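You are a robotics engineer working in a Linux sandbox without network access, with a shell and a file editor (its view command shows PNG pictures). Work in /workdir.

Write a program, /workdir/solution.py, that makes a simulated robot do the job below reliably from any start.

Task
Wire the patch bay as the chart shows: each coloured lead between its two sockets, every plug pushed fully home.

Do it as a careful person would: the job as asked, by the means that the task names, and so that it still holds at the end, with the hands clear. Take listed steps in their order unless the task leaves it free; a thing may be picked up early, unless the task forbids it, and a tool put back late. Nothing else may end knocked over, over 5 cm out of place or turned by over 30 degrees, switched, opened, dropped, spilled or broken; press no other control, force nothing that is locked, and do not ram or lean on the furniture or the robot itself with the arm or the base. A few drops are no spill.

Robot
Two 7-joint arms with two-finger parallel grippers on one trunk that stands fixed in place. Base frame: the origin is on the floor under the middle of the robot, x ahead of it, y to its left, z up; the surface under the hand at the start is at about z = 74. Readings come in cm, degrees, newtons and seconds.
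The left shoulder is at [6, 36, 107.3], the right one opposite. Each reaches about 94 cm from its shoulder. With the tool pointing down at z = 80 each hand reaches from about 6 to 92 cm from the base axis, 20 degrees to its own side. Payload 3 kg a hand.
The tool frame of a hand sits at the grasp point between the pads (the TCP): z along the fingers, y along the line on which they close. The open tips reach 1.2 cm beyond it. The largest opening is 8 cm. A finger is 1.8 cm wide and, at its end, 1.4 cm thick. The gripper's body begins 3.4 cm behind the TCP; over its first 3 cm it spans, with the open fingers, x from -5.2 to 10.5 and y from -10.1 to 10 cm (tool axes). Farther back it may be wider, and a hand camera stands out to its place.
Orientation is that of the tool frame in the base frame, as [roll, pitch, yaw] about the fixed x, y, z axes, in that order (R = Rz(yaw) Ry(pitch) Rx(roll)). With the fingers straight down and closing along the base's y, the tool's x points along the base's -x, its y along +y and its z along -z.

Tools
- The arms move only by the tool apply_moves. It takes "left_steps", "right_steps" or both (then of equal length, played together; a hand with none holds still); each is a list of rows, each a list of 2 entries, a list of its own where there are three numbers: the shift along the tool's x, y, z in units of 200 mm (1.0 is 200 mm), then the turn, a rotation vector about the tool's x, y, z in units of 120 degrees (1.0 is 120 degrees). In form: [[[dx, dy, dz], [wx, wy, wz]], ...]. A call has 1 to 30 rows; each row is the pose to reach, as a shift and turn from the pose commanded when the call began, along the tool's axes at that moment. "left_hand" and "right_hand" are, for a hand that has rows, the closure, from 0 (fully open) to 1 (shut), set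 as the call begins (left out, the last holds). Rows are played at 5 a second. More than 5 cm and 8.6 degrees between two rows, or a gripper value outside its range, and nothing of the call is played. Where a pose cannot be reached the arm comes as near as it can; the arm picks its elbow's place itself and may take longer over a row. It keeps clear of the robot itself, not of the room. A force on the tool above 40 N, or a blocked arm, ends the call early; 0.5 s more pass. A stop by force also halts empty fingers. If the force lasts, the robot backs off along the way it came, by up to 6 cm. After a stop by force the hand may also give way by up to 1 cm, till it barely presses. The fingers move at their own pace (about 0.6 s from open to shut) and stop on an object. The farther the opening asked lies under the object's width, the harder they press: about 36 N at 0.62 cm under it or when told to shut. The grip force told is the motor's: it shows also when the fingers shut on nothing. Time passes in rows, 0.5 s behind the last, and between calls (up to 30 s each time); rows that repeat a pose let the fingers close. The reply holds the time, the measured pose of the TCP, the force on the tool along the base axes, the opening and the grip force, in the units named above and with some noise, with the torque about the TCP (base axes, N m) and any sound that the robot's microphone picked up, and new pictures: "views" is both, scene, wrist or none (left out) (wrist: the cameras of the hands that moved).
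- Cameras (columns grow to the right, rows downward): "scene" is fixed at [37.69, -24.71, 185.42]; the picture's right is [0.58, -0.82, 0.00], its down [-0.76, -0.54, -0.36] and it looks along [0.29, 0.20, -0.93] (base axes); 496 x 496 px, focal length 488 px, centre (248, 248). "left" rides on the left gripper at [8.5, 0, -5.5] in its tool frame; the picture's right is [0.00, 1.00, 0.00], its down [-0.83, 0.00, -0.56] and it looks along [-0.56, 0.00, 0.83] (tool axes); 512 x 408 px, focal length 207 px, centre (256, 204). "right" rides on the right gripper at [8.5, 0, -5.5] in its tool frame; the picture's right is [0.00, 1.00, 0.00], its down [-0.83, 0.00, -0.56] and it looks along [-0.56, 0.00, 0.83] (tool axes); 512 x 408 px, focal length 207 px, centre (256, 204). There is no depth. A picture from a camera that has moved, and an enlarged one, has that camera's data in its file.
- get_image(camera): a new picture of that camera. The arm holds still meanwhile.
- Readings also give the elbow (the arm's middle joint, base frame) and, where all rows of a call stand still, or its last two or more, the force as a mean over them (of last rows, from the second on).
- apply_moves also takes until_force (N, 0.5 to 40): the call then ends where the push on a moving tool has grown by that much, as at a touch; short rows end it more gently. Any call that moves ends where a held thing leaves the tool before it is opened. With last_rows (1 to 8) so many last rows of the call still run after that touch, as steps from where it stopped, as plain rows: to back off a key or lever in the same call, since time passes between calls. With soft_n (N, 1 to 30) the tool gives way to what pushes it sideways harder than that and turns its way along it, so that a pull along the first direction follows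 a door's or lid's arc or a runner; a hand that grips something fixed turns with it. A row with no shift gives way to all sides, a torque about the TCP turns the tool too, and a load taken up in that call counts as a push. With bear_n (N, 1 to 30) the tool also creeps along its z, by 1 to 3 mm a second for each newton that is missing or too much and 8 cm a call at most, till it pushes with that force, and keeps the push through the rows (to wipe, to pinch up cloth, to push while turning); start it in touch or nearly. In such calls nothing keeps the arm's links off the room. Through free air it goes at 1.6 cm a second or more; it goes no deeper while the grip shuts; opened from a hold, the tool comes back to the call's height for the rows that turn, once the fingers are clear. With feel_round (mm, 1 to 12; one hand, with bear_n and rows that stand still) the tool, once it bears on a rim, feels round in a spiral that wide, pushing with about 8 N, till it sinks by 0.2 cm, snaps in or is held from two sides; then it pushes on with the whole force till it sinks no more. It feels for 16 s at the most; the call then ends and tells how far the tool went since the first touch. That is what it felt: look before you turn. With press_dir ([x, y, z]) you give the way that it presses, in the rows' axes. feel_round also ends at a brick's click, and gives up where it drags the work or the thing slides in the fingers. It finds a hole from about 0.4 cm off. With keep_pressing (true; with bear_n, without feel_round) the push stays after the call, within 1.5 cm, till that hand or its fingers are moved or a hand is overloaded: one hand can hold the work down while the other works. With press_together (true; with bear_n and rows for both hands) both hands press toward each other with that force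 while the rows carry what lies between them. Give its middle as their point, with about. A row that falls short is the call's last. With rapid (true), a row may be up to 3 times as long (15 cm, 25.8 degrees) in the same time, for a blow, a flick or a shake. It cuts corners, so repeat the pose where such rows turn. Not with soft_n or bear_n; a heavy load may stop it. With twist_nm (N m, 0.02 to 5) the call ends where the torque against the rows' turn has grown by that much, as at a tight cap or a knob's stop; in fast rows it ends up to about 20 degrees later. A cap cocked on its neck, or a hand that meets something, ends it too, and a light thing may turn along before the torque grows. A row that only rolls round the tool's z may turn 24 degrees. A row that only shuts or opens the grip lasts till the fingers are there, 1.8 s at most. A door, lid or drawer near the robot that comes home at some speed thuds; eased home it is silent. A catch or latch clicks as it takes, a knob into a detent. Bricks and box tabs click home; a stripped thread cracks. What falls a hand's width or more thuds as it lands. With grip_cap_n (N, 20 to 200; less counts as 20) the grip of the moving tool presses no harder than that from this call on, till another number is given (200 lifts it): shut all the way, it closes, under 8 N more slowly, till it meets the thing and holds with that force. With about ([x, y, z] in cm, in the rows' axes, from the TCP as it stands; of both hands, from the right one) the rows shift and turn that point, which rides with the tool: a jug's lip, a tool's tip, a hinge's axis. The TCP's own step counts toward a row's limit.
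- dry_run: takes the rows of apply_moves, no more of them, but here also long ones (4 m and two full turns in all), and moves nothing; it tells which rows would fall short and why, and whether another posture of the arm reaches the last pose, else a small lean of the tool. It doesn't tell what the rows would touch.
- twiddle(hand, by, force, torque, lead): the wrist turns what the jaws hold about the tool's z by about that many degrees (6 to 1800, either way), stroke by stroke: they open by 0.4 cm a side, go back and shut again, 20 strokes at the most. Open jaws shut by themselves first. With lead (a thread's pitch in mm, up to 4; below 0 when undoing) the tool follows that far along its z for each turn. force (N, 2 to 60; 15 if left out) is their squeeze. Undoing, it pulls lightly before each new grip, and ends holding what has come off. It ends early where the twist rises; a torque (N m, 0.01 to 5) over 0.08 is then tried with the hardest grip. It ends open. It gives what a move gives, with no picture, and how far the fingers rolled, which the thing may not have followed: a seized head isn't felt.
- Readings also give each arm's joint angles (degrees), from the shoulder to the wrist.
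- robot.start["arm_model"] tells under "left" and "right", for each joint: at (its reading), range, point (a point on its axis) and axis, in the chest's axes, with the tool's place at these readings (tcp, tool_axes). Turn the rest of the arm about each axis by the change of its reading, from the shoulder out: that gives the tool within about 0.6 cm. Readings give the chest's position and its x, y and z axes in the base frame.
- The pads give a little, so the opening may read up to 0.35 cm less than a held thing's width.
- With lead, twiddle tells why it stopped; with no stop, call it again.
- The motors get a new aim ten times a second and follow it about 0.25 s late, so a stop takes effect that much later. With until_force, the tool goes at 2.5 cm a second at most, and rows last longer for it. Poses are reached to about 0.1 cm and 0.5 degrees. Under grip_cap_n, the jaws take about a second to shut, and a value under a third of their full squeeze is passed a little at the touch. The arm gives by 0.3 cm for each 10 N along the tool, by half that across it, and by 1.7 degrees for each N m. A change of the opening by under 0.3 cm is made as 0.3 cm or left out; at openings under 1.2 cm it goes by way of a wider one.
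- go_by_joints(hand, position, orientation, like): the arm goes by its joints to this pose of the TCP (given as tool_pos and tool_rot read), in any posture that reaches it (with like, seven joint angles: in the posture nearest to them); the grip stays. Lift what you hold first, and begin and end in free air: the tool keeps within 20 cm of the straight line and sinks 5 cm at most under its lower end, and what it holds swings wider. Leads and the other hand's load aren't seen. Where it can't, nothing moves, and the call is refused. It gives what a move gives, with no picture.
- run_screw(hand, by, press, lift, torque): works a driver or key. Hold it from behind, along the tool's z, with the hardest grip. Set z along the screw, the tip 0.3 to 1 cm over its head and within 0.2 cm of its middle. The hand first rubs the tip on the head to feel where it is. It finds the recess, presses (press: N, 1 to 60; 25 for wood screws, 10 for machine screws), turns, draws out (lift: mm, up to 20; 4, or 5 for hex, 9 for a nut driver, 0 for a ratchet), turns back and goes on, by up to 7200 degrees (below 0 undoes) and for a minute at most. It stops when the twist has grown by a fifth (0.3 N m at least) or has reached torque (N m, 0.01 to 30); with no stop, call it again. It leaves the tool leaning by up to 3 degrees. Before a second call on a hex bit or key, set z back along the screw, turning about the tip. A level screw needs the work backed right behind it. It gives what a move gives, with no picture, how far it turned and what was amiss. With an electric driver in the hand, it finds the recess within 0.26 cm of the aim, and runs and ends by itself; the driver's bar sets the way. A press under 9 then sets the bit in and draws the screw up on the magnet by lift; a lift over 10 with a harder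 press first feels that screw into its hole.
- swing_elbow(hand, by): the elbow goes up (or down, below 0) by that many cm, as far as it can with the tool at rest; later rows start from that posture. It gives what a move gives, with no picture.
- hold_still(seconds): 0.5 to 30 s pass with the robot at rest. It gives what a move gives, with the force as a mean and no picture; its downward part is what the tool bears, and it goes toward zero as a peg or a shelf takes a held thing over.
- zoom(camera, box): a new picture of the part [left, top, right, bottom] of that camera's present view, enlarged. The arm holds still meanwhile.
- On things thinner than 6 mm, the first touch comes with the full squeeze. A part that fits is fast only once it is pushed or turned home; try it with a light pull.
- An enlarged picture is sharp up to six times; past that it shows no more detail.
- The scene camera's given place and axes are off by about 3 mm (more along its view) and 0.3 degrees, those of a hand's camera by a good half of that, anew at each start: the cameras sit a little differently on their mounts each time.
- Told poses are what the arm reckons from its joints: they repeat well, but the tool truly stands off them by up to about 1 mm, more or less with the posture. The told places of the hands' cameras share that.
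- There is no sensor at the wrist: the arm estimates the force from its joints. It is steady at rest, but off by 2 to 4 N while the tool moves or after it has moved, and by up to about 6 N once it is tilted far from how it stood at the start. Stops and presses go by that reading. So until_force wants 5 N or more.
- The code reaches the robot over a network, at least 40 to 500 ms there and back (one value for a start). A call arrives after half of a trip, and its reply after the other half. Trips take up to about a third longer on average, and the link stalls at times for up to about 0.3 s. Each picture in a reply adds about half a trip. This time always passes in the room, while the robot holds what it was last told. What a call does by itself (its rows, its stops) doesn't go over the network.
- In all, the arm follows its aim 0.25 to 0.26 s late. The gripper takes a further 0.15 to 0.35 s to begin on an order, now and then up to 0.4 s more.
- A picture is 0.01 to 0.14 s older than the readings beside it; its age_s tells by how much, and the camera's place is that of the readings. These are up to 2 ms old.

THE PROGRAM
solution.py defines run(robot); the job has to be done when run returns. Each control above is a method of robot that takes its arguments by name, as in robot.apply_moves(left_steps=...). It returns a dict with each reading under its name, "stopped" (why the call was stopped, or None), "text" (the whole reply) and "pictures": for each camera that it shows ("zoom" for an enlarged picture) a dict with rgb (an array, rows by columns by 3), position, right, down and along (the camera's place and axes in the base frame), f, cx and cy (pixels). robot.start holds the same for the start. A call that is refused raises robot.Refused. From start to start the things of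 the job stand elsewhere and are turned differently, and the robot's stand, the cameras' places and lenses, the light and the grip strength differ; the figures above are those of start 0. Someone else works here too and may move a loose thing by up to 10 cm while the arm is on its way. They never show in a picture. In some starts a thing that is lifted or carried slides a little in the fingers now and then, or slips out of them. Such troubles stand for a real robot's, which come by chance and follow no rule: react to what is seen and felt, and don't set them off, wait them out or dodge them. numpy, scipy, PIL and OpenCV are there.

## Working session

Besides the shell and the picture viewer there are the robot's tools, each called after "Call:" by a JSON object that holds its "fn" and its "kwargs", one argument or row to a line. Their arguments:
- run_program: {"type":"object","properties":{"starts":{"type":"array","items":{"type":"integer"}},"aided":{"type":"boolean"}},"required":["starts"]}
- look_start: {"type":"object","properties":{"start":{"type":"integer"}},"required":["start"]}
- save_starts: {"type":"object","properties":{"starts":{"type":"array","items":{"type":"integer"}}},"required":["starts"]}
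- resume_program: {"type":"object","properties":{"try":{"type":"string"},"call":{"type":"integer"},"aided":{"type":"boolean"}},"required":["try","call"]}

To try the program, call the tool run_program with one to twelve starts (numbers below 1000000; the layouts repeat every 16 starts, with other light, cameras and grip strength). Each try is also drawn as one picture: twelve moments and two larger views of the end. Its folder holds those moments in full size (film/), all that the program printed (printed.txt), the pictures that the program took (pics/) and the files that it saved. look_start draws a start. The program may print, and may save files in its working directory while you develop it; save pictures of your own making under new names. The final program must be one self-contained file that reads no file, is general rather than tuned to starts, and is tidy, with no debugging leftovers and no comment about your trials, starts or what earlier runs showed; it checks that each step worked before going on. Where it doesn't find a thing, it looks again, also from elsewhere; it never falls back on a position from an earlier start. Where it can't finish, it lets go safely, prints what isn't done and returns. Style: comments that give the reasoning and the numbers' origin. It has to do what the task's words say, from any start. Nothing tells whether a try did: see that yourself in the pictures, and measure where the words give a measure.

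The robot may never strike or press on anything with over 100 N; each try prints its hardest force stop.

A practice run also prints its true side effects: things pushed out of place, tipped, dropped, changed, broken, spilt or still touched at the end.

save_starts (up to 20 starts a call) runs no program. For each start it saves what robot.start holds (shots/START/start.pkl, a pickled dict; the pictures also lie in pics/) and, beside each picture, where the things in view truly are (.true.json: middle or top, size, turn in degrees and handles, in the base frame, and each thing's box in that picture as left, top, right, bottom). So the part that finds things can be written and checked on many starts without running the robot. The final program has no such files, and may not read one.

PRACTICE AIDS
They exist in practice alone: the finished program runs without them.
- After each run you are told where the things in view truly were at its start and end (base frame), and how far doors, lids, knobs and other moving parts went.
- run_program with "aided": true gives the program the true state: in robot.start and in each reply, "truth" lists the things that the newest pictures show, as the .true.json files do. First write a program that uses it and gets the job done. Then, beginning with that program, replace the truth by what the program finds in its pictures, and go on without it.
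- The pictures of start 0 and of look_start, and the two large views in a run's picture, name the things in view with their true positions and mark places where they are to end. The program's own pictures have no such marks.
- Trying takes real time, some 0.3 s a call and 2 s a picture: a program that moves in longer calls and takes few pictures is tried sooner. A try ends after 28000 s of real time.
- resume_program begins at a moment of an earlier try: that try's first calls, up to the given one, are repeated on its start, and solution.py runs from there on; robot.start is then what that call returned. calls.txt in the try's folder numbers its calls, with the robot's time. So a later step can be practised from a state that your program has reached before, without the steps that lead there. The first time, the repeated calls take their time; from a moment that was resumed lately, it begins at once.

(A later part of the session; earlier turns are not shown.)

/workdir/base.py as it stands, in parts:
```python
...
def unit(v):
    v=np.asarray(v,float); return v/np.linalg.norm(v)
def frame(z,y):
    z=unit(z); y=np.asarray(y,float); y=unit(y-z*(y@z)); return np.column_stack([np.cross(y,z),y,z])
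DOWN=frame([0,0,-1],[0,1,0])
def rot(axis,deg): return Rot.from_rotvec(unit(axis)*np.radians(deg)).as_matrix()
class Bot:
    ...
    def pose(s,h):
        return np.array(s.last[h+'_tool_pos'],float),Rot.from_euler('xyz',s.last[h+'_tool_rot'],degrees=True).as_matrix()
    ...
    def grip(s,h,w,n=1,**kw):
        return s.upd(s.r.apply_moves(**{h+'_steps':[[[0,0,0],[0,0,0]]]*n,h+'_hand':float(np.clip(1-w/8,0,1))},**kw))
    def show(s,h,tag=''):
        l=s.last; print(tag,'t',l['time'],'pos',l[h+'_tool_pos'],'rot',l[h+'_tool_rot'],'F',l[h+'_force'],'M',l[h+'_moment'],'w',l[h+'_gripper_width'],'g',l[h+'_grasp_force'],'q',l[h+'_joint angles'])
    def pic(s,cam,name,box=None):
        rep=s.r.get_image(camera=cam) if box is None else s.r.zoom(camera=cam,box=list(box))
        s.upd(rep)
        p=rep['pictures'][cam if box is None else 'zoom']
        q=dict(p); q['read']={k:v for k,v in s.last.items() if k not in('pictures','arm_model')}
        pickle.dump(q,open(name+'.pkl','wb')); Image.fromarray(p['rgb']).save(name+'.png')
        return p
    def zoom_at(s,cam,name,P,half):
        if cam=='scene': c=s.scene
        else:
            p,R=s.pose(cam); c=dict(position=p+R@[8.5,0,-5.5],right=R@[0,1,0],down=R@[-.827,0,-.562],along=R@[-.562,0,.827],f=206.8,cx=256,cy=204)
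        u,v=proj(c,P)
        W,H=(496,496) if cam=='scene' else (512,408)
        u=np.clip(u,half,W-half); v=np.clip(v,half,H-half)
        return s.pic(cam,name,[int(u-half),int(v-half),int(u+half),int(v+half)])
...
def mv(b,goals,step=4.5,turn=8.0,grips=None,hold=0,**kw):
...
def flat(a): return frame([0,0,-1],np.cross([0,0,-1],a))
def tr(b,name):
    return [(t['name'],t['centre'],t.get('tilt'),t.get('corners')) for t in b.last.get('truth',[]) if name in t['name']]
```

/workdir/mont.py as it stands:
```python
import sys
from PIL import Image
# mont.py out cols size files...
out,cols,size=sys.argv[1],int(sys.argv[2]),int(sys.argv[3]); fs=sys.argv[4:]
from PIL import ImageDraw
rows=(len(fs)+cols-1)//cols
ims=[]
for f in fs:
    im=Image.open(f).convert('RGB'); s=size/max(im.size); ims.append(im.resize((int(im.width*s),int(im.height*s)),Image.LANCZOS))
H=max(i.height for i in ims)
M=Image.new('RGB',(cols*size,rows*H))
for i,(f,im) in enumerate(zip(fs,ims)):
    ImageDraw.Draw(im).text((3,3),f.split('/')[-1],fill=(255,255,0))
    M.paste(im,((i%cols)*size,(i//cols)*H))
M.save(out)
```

View /workdir/v/a.png

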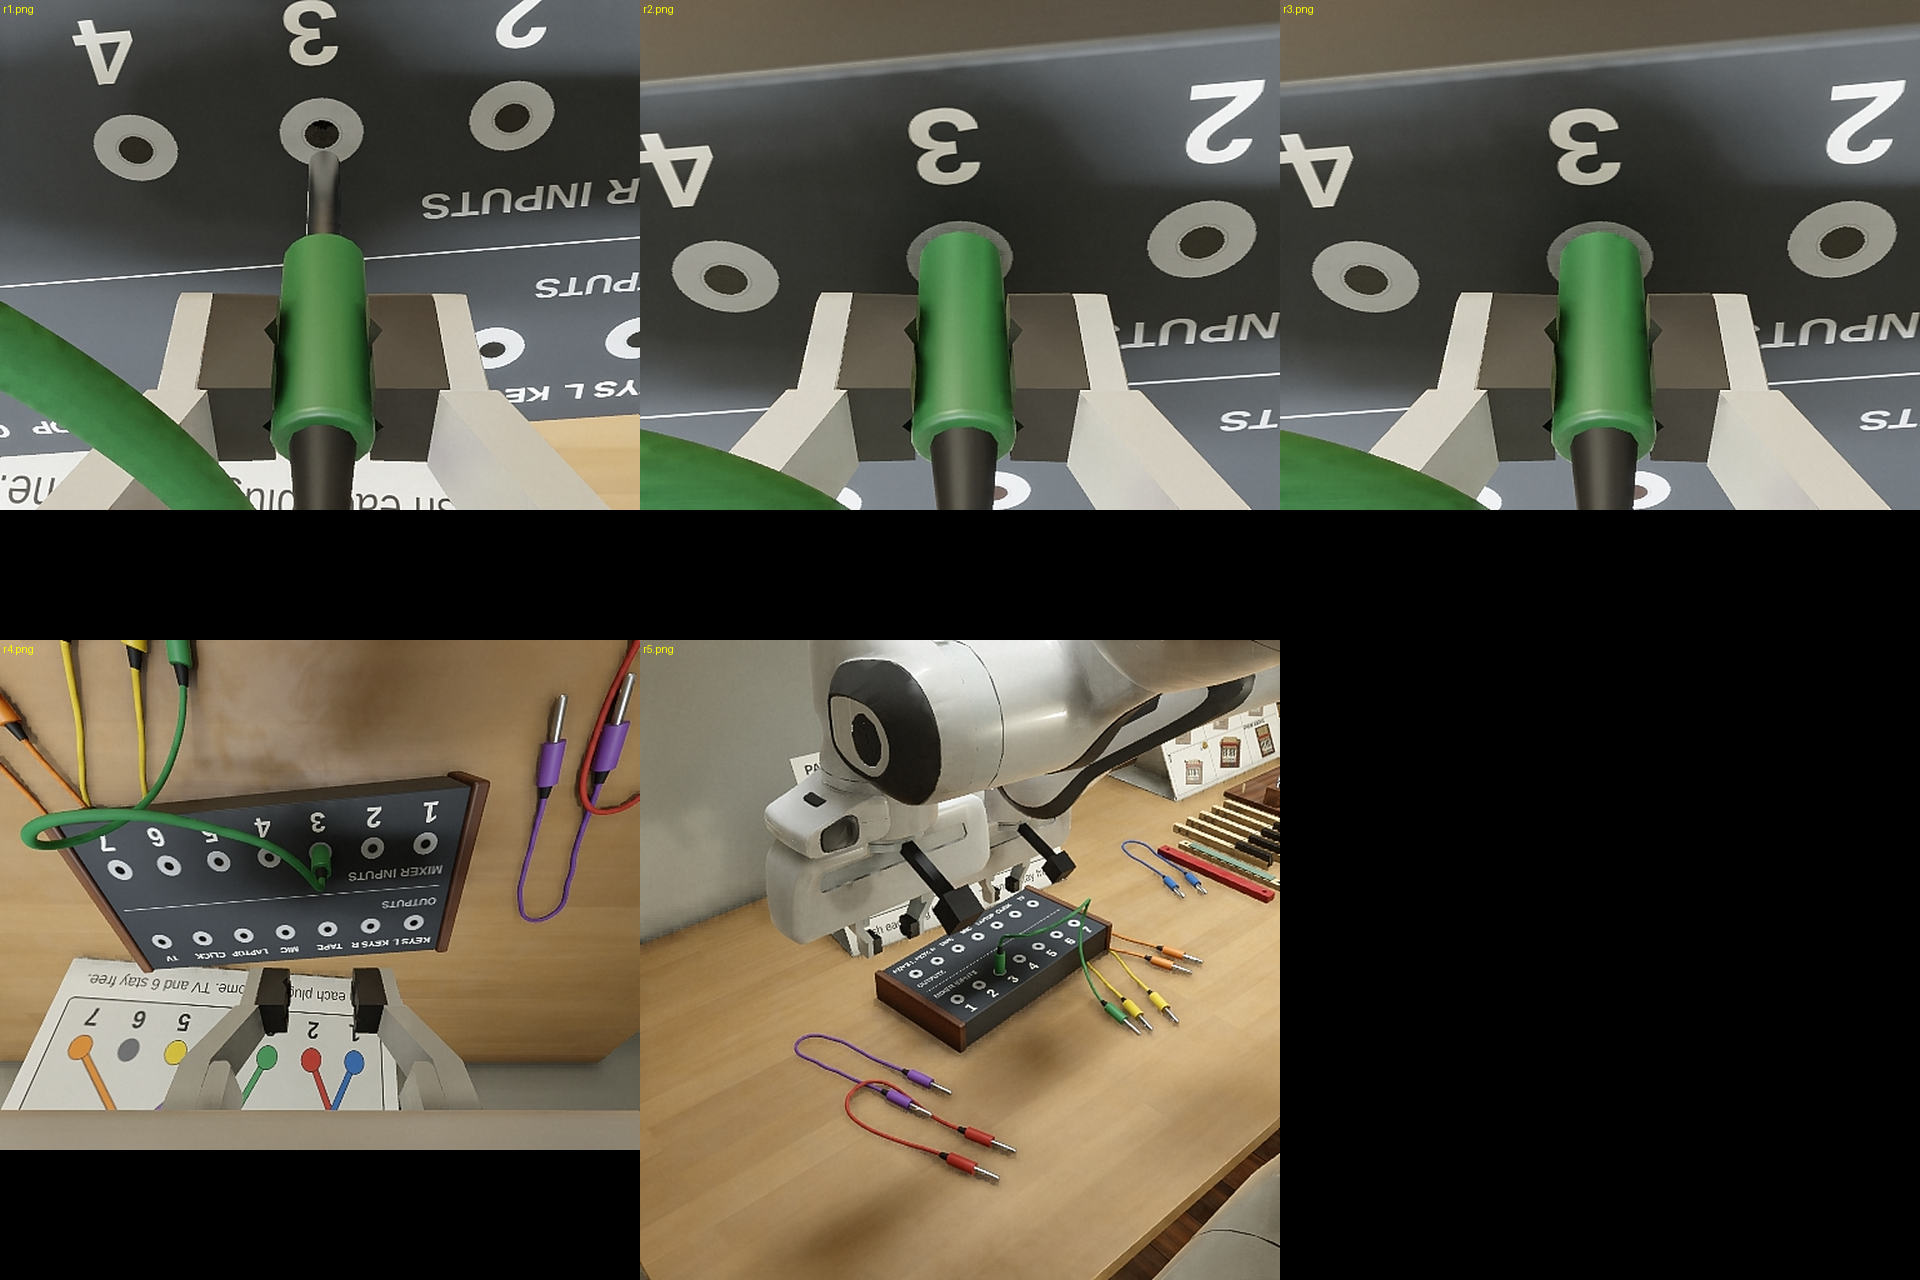

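```bash
cd /workdir; cat > e5.py <<'E'
def run(robot):
    b=Bot(robot); b.scene=robot.start['pictures']['scene']
    t=time.time()
    # low look: camera below, tool tilted forward
    R=rot([0,1,0],-30)@rot([0,0,1],20)@DOWN
    mv(b,{'left':[([48,28,105],DOWN)],'right':[([50,-17,86],DOWN),([52,-17,81],R)]}); b.show('right')
    b.pic('right','p0'); b.zoom_at('right','p1',[61,-13,75],70)
    a=unit([-.96,.28,0]); C=np.array([48.15,-11.0,74.7])
    P=C-a*.9; P[2]=75.4; R=flat(a)
    mv(b,{'right':[([50,-15,86],DOWN),(P+[0,0,6],R)]},grips={'right':3})
    mv(b,{'right':[(P,R)]},step=2); b.grip('right',0); b.show('right')
    # bay frame
    F3=np.array([63.23,0.5,79.02]); u=unit([.096,-.995,0]); v=np.array([-u[1],u[0],0]); print(v)
    Rb=rot(v,0)@frame([0,0,-1],-u)
    Q=F3-u*1.5-v*(3.4+.9+.6); Q[2]=78.2
    Rb=rot(v,-20)@Rb
    Rb=frame([0,0,-1],-u)
    Q=F3-u*8-v*(3.4+.9+.9); Q[2]=78.0
    mv(b,{'left':[(Q+[0,0,10],Rb),(Q,Rb)]},step=3,grips={'left':8}); b.show('left'); b.pic('left','p2')
    r=mv(b,{'left':[(Q+v*.7,Rb)]},step=.5,until_force=5); b.show('left')
    b.pic('scene','p3')
    for k in range(4):
        r=mv(b,{'right':[(P+a*2.5*(k+1)+[0,0,.6],R)]},step=1,hold=2); b.show('right'); b.show('left')
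    b.pic('scene','p4'); b.pic('left','p5'); print(tr(b,'yellow'))
    print(time.time()-t)
E
cat base.py e5.py > solution.py
```

```text
(no output)
```

Call:
{"fn": "run_program", "kwargs": {
  "starts": [4],
  "aided": true
}}

```text
start 4: the program ran to its end; ended at 21 s after 16 calls; force stops 0; side effects: yellow lead a is still touched; patch bay is still touched; picture: runs/007_start4/film.png
truly, at the start (base frame, cm): red patch lead middle [54.7, 24.7, 74.5]; red plug middle [43.2, 23.1, 74.7], turned 109.0 degrees; red plug middle [44.7, 19.2, 74.7], turned -60.0 degrees; blue patch lead middle [76.1, -48.2, 74.3]; blue plug middle [66.2, -42.4, 74.7], turned 49.0 degrees; blue plug middle [64.5, -46.3, 74.7], turned 62.0 degrees; yellow patch lead middle [58.4, -16.8, 74.3]; yellow plug middle [48.2, -11.0, 74.7], turned -106.0 degrees; yellow plug middle [46.9, -15.0, 74.7], turned 69.0 degrees; green patch lead middle [77.7, 37.2, 74.3]; green plug middle [66.0, 37.8, 74.7], turned 75.0 degrees; green plug middle [66.6, 33.7, 74.7], turned -71.0 degrees; orange patch lead middle [63.8, -21.8, 74.4]; orange plug middle [52.5, -23.4, 74.7], turned -155.0 degrees; orange plug middle [53.1, -26.8, 74.7], turned -73.0 degrees; purple patch lead middle [66.8, 23.9, 74.3]
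truly, at the end (base frame, cm): red patch lead middle [54.7, 24.7, 74.5]; red plug middle [43.2, 23.1, 74.7], turned 109.0 degrees; red plug middle [44.7, 19.2, 74.7], turned -60.0 degrees; yellow patch lead middle [51.6, -15.6, 74.5]; yellow plug middle [38.7, -8.3, 75.3], turned -101.0 degrees; yellow plug middle [42.7, -15.6, 74.7], turned -112.0 degrees; green patch lead middle [77.7, 37.2, 74.3]; green plug middle [66.0, 37.8, 74.7], turned 75.0 degrees; green plug middle [66.6, 33.7, 74.7], turned -71.0 degrees; orange patch lead middle [58.7, -19.0, 74.4]; orange plug middle [49.2, -25.8, 74.7], turned 171.0 degrees; orange plug middle [51.8, -28.1, 74.7], turned -49.0 degrees; purple patch lead middle [66.8, 23.9, 74.3]; purple plug middle [55.2, 22.6, 74.7], turned 94.0 degrees; purple plug middle [56.4, 18.6, 74.7], turned 87.0 degrees; patch bay middle [65.6, -2.7, 76.7], turned -98.0 degrees
 t 3.0 pos [51.9, -17.0, 81.02] rot [-168.9, 27.9, -157.3] F [-1.0, -1.0, -0.1] M [0.26, -0.18, 0.08] w 8.0 g 0.0 q [28.4, 22.5, -11.0, 132.6, -120.7, 6.2, 118.8]
 t 8.7 pos [48.98, -11.25, 75.4] rot [179.9, 0.3, 163.8] F [-0.1, -0.8, 0.7] M [0.1, -0.08, 0.06] w 1.28 g 24.3 q [18.1, 29.6, 9.1, 135.1, -17.2, 16.0, 58.8]
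[1.  0.1 0. ]
 t 12.1 pos [57.26, 7.91, 78.03] rot [-179.9, -0.1, -174.8] F [-0.6, 0.7, 0.1] M [-0.1, -0.09, 0.1] w 8.0 g 0.0 q [21.6, 34.2, 6.6, 118.2, -7.6, 28.0, 39.0]
STOP stopped in row 2 (left hand): the force on the tool changed by as much as was asked; the commanded pose now lies on the row's line, as far along as the tool got
 t 13.5 pos [57.38, 7.92, 78.03] rot [-179.9, -0.2, -174.7] F [-1.3, 0.5, -1.0] M [0.08, -0.1, -0.03] w 7.98 g 0.1 q [21.7, 34.3, 6.6, 118.0, -7.5, 28.2, 39.1]
 t 15.6 pos [46.95, -10.77, 76.04] rot [180.0, 0.1, 163.3] F [10.5, -2.5, -1.6] M [0.2, 0.01, 0.03] w 1.28 g 23.6 q [19.5, 27.3, 9.4, 138.1, -16.7, 15.5, 60.6]
 t 15.6 pos [57.24, 7.99, 78.01] rot [179.9, 0.1, -174.8] F [-5.0, 1.6, 0.6] M [-0.05, -0.15, -0.27] w 7.96 g 0.1 q [22.0, 34.2, 6.2, 118.3, -7.9, 27.8, 39.3]
 t 17.2 pos [44.36, -9.87, 76.07] rot [-180.0, 0.2, 163.9] F [15.9, -6.3, -1.6] M [0.27, -0.06, -0.06] w 1.28 g 23.3 q [22.2, 25.8, 8.9, 141.3, -17.3, 13.5, 63.2]
 t 17.2 pos [56.92, 8.13, 78.05] rot [-179.7, 0.1, -175.8] F [-16.2, 9.0, 4.4] M [-0.37, -0.3, -0.79] w 7.81 g 0.1 q [21.3, 33.7, 6.8, 119.3, -7.8, 27.1, 38.1]
 t 18.8 pos [41.92, -9.18, 75.99] rot [180.0, 0.0, 163.3] F [17.0, -7.3, -1.0] M [0.14, -0.06, -0.03] w 1.28 g 24.1 q [25.0, 24.7, 8.4, 144.1, -17.3, 11.9, 66.3]
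 t 18.8 pos [56.92, 8.1, 78.15] rot [-179.5, 0.2, -176.0] F [-16.8, 9.0, 5.9] M [-0.52, -0.36, -0.87] w 7.81 g 0.1 q [21.2, 33.6, 6.9, 119.4, -7.8, 26.9, 37.9]
 t 20.5 pos [39.47, -8.54, 75.97] rot [-180.0, 0.1, 163.7] F [18.7, -6.9, -1.2] M [0.17, -0.06, -0.05] w 1.28 g 23.9 q [28.1, 23.4, 7.7, 146.9, -17.9, 10.2, 69.0]
 t 20.5 pos [57.04, 8.26, 78.07] rot [-179.6, 0.2, -175.5] F [-14.9, 10.4, 4.9] M [-0.39, -0.44, -0.73] w 7.77 g 0.0 q [21.2, 33.7, 6.7, 119.3, -7.7, 27.1, 38.2]
[('yellow patch lead', [51.6, -15.6, 74.5], None, [[56.3, -19.7, 74.3], [58.6, -16.2, 74.2], [42.5, -9.6, 75.2], [45.8, -17.2, 74.7]]), ('yellow plug', [38.7, -8.3, 75.3], 90, None), ('yellow plug', [42.7, -15.6, 74.7], 90, None)]
45.88871502876282
```

```bash
cd /workdir/runs/007_start4; python3 ../../mont.py ../../v/a.png 3 640 p?.png; cat calls.txt | tr '\n' ';'
```

```text
1 3.0 s apply_moves;2 3.2 s get_image;3 3.5 s zoom;4 6.2 s apply_moves;5 7.4 s apply_moves;6 8.7 s apply_moves;7 12.1 s apply_moves;8 12.2 s get_image;9 13.5 s apply_moves;10 13.7 s get_image;11 15.6 s apply_moves;12 17.2 s apply_moves;13 18.8 s apply_moves;14 20.5 s apply_moves;15 20.6 s get_image;16 21.0 s get_image;
```

View /workdir/v/a.png

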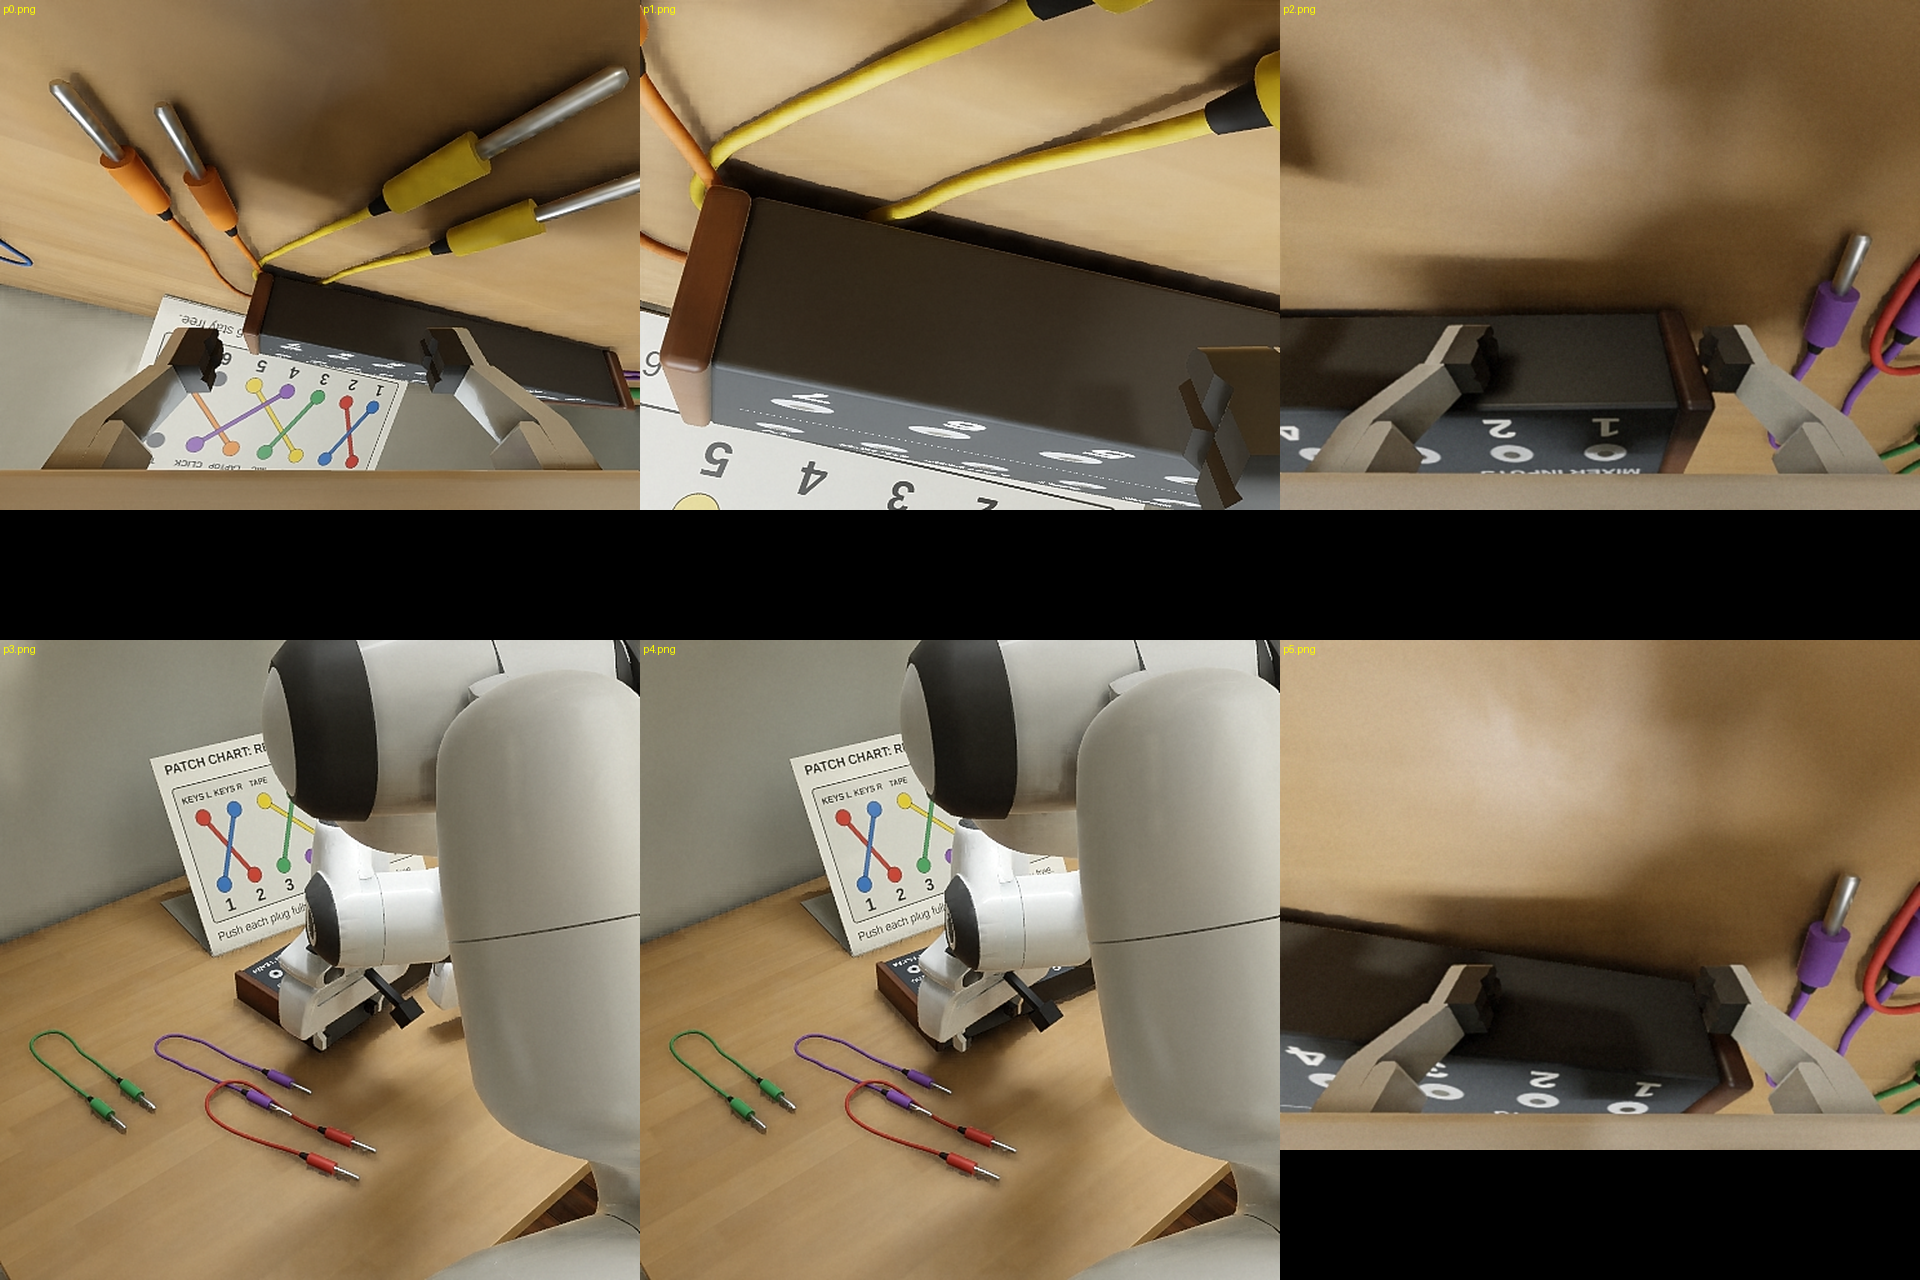

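```bash
cd /workdir; cat > e6.py <<'E'
def run(robot):
    b=Bot(robot)
    t=time.time()
    p,R=b.pose('right')
    mv(b,{'right':[([52,-12,81],R),([56.5,-13.5,84.5],R),([60,-14.4,85],R)]},step=2,hold=2); b.show('right')
    print(tr(b,'bay'))
    for k in range(10):
        r=mv(b,{'right':[([60,-14.4,88+3*k],R)]},step=1,hold=2); b.show('right'); print([l for l in r['text'].split('\n') if l.startswith('heard')])
        if k in (2,4,6,9): b.pic('scene','p%d'%k); b.pic('right','q%d'%k);  print(tr(b,'bay'),tr(b,'yellow plug'))
    print(time.time()-t)
E
cat base.py e6.py > solution.py
```

```text
(no output)
```

Call:
{"fn": "resume_program", "kwargs": {
  "try": "runs/007_start4",
  "call": 6,
  "aided": true
}}

```text
start 4: the program ran to its end; ended at 33 s after 19 calls; force stops 0; side effects: yellow lead a is still touched; picture: runs/008_start4/film.png
truly, at the start (base frame, cm): red patch lead middle [54.7, 24.7, 74.5]; red plug middle [43.2, 23.1, 74.7], turned 109.0 degrees; red plug middle [44.7, 19.2, 74.7], turned -60.0 degrees; blue patch lead middle [76.1, -48.2, 74.3]; blue plug middle [66.2, -42.4, 74.7], turned 49.0 degrees; blue plug middle [64.5, -46.3, 74.7], turned 62.0 degrees; yellow patch lead middle [58.4, -16.8, 74.3]; yellow plug middle [48.2, -11.0, 74.7], turned -106.0 degrees; yellow plug middle [46.9, -15.0, 74.7], turned 69.0 degrees; green patch lead middle [77.7, 37.2, 74.3]; green plug middle [66.0, 37.8, 74.7], turned 75.0 degrees; green plug middle [66.6, 33.7, 74.7], turned -71.0 degrees; orange patch lead middle [63.8, -21.8, 74.4]; orange plug middle [52.5, -23.4, 74.7], turned -155.0 degrees; orange plug middle [53.1, -26.8, 74.7], turned -73.0 degrees; purple patch lead middle [66.8, 23.9, 74.3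]
truly, at the end (base frame, cm): red patch lead middle [54.7, 24.7, 74.5]; red plug middle [43.2, 23.1, 74.7], turned 109.0 degrees; red plug middle [44.7, 19.2, 74.7], turned -60.0 degrees; blue patch lead middle [76.1, -48.2, 74.3]; blue plug middle [66.2, -42.4, 74.7], turned 49.0 degrees; blue plug middle [64.5, -46.3, 74.7], turned 62.0 degrees; yellow patch lead middle [60.8, -14.0, 96.2]; yellow plug middle [59.3, -14.1, 114.2], turned -16.0 degrees; yellow plug middle [59.1, -15.4, 77.6], turned -98.0 degrees; green patch lead middle [77.7, 37.2, 74.3]; green plug middle [66.0, 37.8, 74.7], turned 75.0 degrees; green plug middle [66.6, 33.7, 74.7], turned -71.0 degrees; orange patch lead middle [63.4, -21.9, 74.3]; orange plug middle [52.1, -23.8, 74.7], turned -58.0 degrees; orange plug middle [53.0, -26.8, 74.7], turned 93.0 degrees; purple patch lead middle [66.8, 23.9, 74.3]
 t 11.5 pos [59.99, -14.48, 85.0] rot [179.9, 0.1, 163.7] F [-4.8, 0.3, -5.1] M [0.13, -0.14, -0.06] w 1.28 g 23.5 q [6.7, 25.5, 14.9, 120.6, -11.1, 35.0, 45.7]
[]
 t 13.3 pos [60.0, -14.39, 87.98] rot [179.8, 0.2, 163.7] F [-0.3, -1.3, -6.4] M [0.22, 0.18, -0.04] w 1.28 g 23.7 q [6.1, 22.0, 15.9, 120.7, -9.4, 38.2, 44.5]
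[]
 t 15.2 pos [60.03, -14.37, 91.11] rot [179.9, 0.5, 164.2] F [-0.3, -1.8, -5.8] M [0.12, -0.04, -0.07] w 1.28 g 24.1 q [5.7, 18.5, 16.5, 120.3, -8.2, 41.8, 43.3]
[]
 t 16.8 pos [59.96, -14.45, 93.88] rot [-180.0, 0.6, 163.7] F [1.9, -1.7, -9.1] M [-0.01, -0.06, 0.02] w 1.28 g 24.1 q [5.4, 15.5, 16.9, 119.9, -6.9, 44.9, 42.8]
[]
[] [('yellow plug', [59.3, -14.2, 93.1], 148, None), ('yellow plug', [49.2, -16.6, 74.7], 90, None)]
 t 19.4 pos [60.0, -14.28, 97.28] rot [179.6, 0.3, 163.8] F [-0.7, -1.3, -0.1] M [0.14, -0.3, -0.05] w 1.28 g 24.2 q [5.1, 12.6, 17.4, 118.3, -4.8, 49.3, 41.4]
[]
 t 21.1 pos [60.04, -14.39, 99.78] rot [180.0, 0.2, 163.8] F [-0.8, -0.7, -2.3] M [0.2, -0.19, -0.2] w 1.28 g 23.8 q [5.0, 10.6, 17.5, 116.8, -4.2, 52.9, 40.9]
[]
[] [('yellow plug', [59.3, -14.2, 99.0], 152, None), ('yellow plug', [46.4, -21.4, 74.8], 82, None)]
 t 23.6 pos [59.99, -14.46, 102.97] rot [180.0, 0.2, 163.8] F [-1.4, -0.5, -2.1] M [0.11, -0.23, -0.12] w 1.28 g 23.3 q [4.8, 8.3, 17.6, 114.8, -3.2, 57.1, 40.2]
[]
 t 25.6 pos [60.03, -14.37, 105.99] rot [180.0, 0.2, 163.8] F [0.3, -0.8, -2.4] M [0.07, -0.14, -0.14] w 1.28 g 24.5 q [4.8, 6.6, 17.6, 112.3, -2.5, 61.3, 39.7]
[]
[] [('yellow plug', [59.3, -14.1, 105.2], 152, None), ('yellow plug', [48.7, -20.2, 75.6], 68, None)]
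 t 28.2 pos [59.97, -14.46, 109.0] rot [180.0, 0.2, 163.8] F [0.3, -0.2, -1.7] M [0.18, -0.06, 0.0] w 1.28 g 24.0 q [4.8, 5.1, 17.6, 109.7, -1.9, 65.4, 39.3]
[]
 t 30.0 pos [59.99, -14.4, 111.95] rot [179.5, 0.5, 163.8] F [-0.6, -0.9, -2.4] M [0.26, -0.26, -0.06] w 1.28 g 24.7 q [4.7, 3.8, 17.5, 106.9, -1.2, 68.8, 38.8]
[]
 t 31.9 pos [60.01, -14.37, 115.04] rot [-180.0, 0.3, 163.8] F [-0.4, -0.7, -1.7] M [0.16, -0.16, -0.05] w 1.28 g 24.2 q [4.9, 3.5, 17.5, 102.6, -1.3, 73.7, 38.9]
[]
[] [('yellow plug', [59.3, -14.1, 114.2], 152, None), ('yellow plug', [59.1, -15.4, 77.6], 8, None)]
63.464200258255005
```

```bash
cd /workdir/runs/008_start4; python3 ../../mont.py ../../v/a.png 4 490 p?.png q?.png
```

```text
(no output)
```

View /workdir/v/a.png

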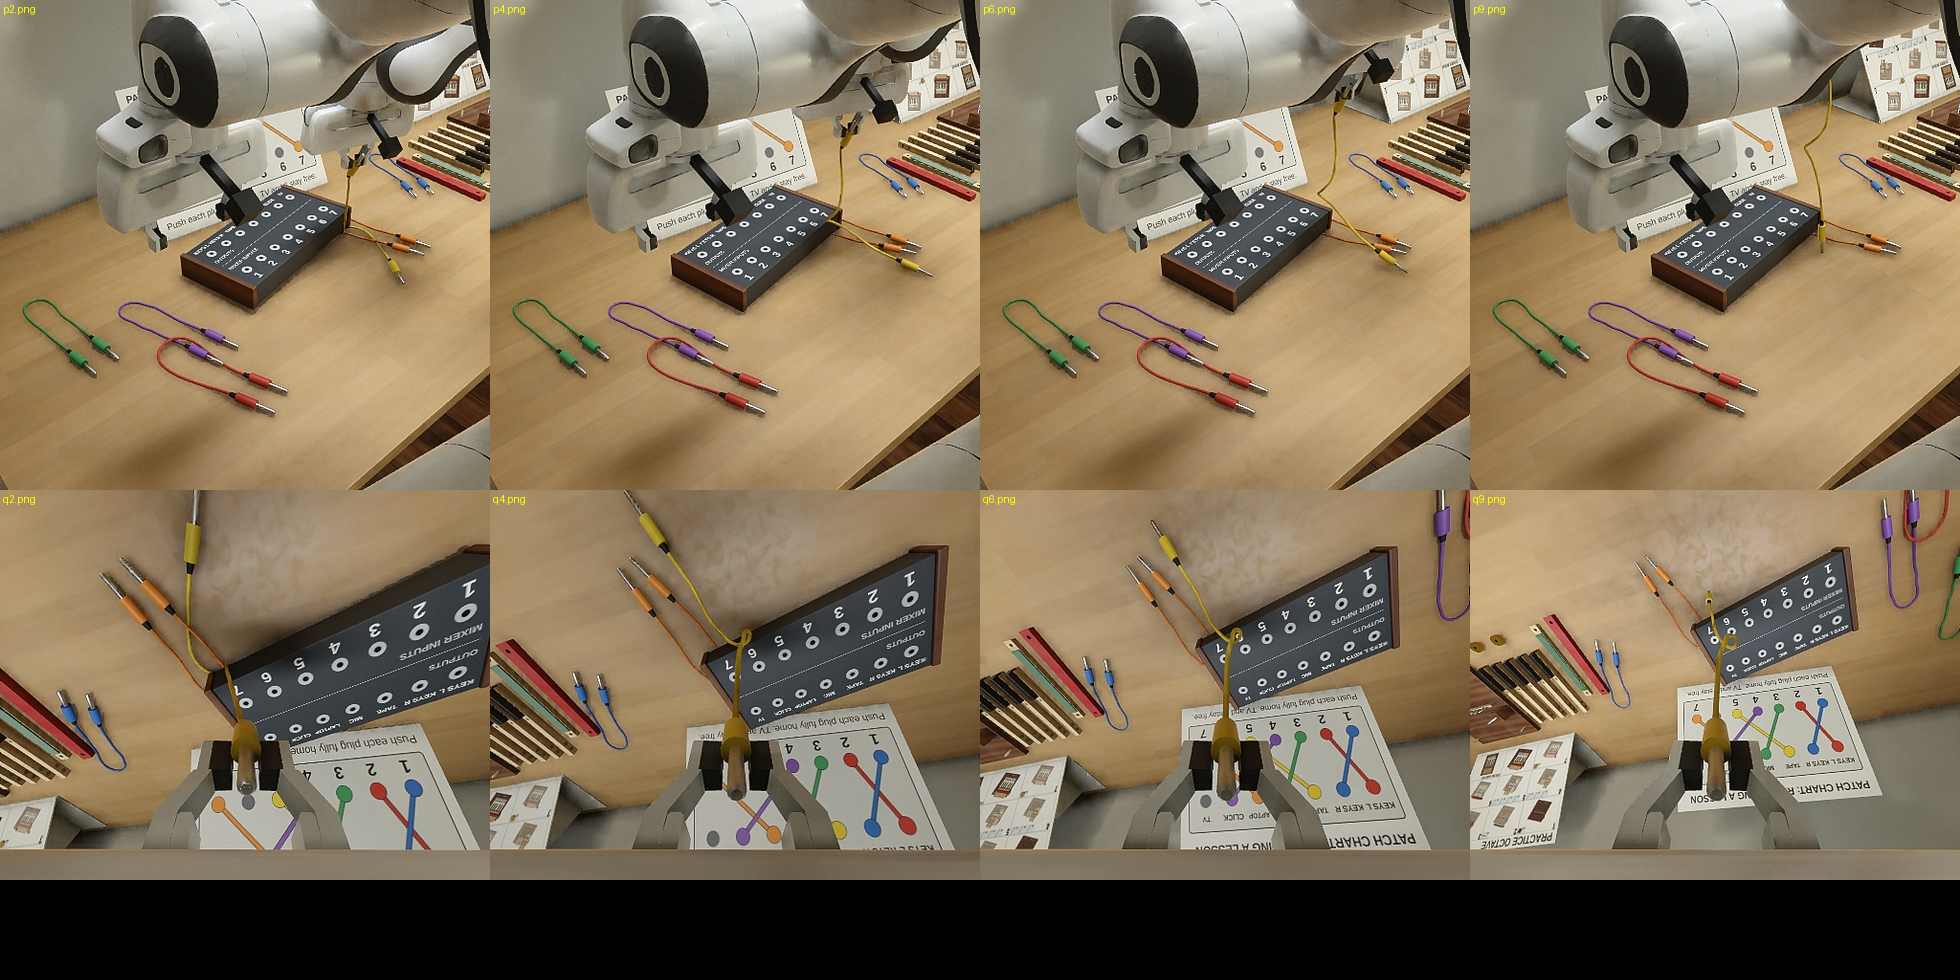

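```bash
cd /workdir; cat > e7.py <<'E'
def ori(yaw,pitch=0,roll=0):
    return rot([0,0,1],yaw)@DOWN@rot([0,1,0],pitch)@rot([1,0,0],roll)
def run(robot):
    b=Bot(robot)
    t=time.time()
    for h in ('left','right'): pickle.dump(robot.start['pictures'][h],open('start_'+h+'.pkl','wb'))
    mv(b,{'left':[([52,26,99],ori(0,15))],'right':[([52,-32,99],ori(0,15))]}); b.show('left'); b.show('right')
    for h in ('left','right'):
        b.pic(h,h+'_side'); b.pic(h,h+'_sidez',[96,40,416,295])
    mv(b,{'left':[([50,1,96],ori(0,-15))],'right':[([50,-34,99],ori(0,15))]})
    b.pic('left','left_bay')
    mv(b,{'left':[([50,30,99],ori(0,15))],'right':[([50,-5,96],ori(0,-15))]})
    b.pic('right','right_bay')
    mv(b,{'right':[([62,-3,90],ori(0,0))]})
    b.pic('right','right_near')
    print(time.time()-t)
E
cat base.py e7.py > solution.py
```

```text
(no output)
```

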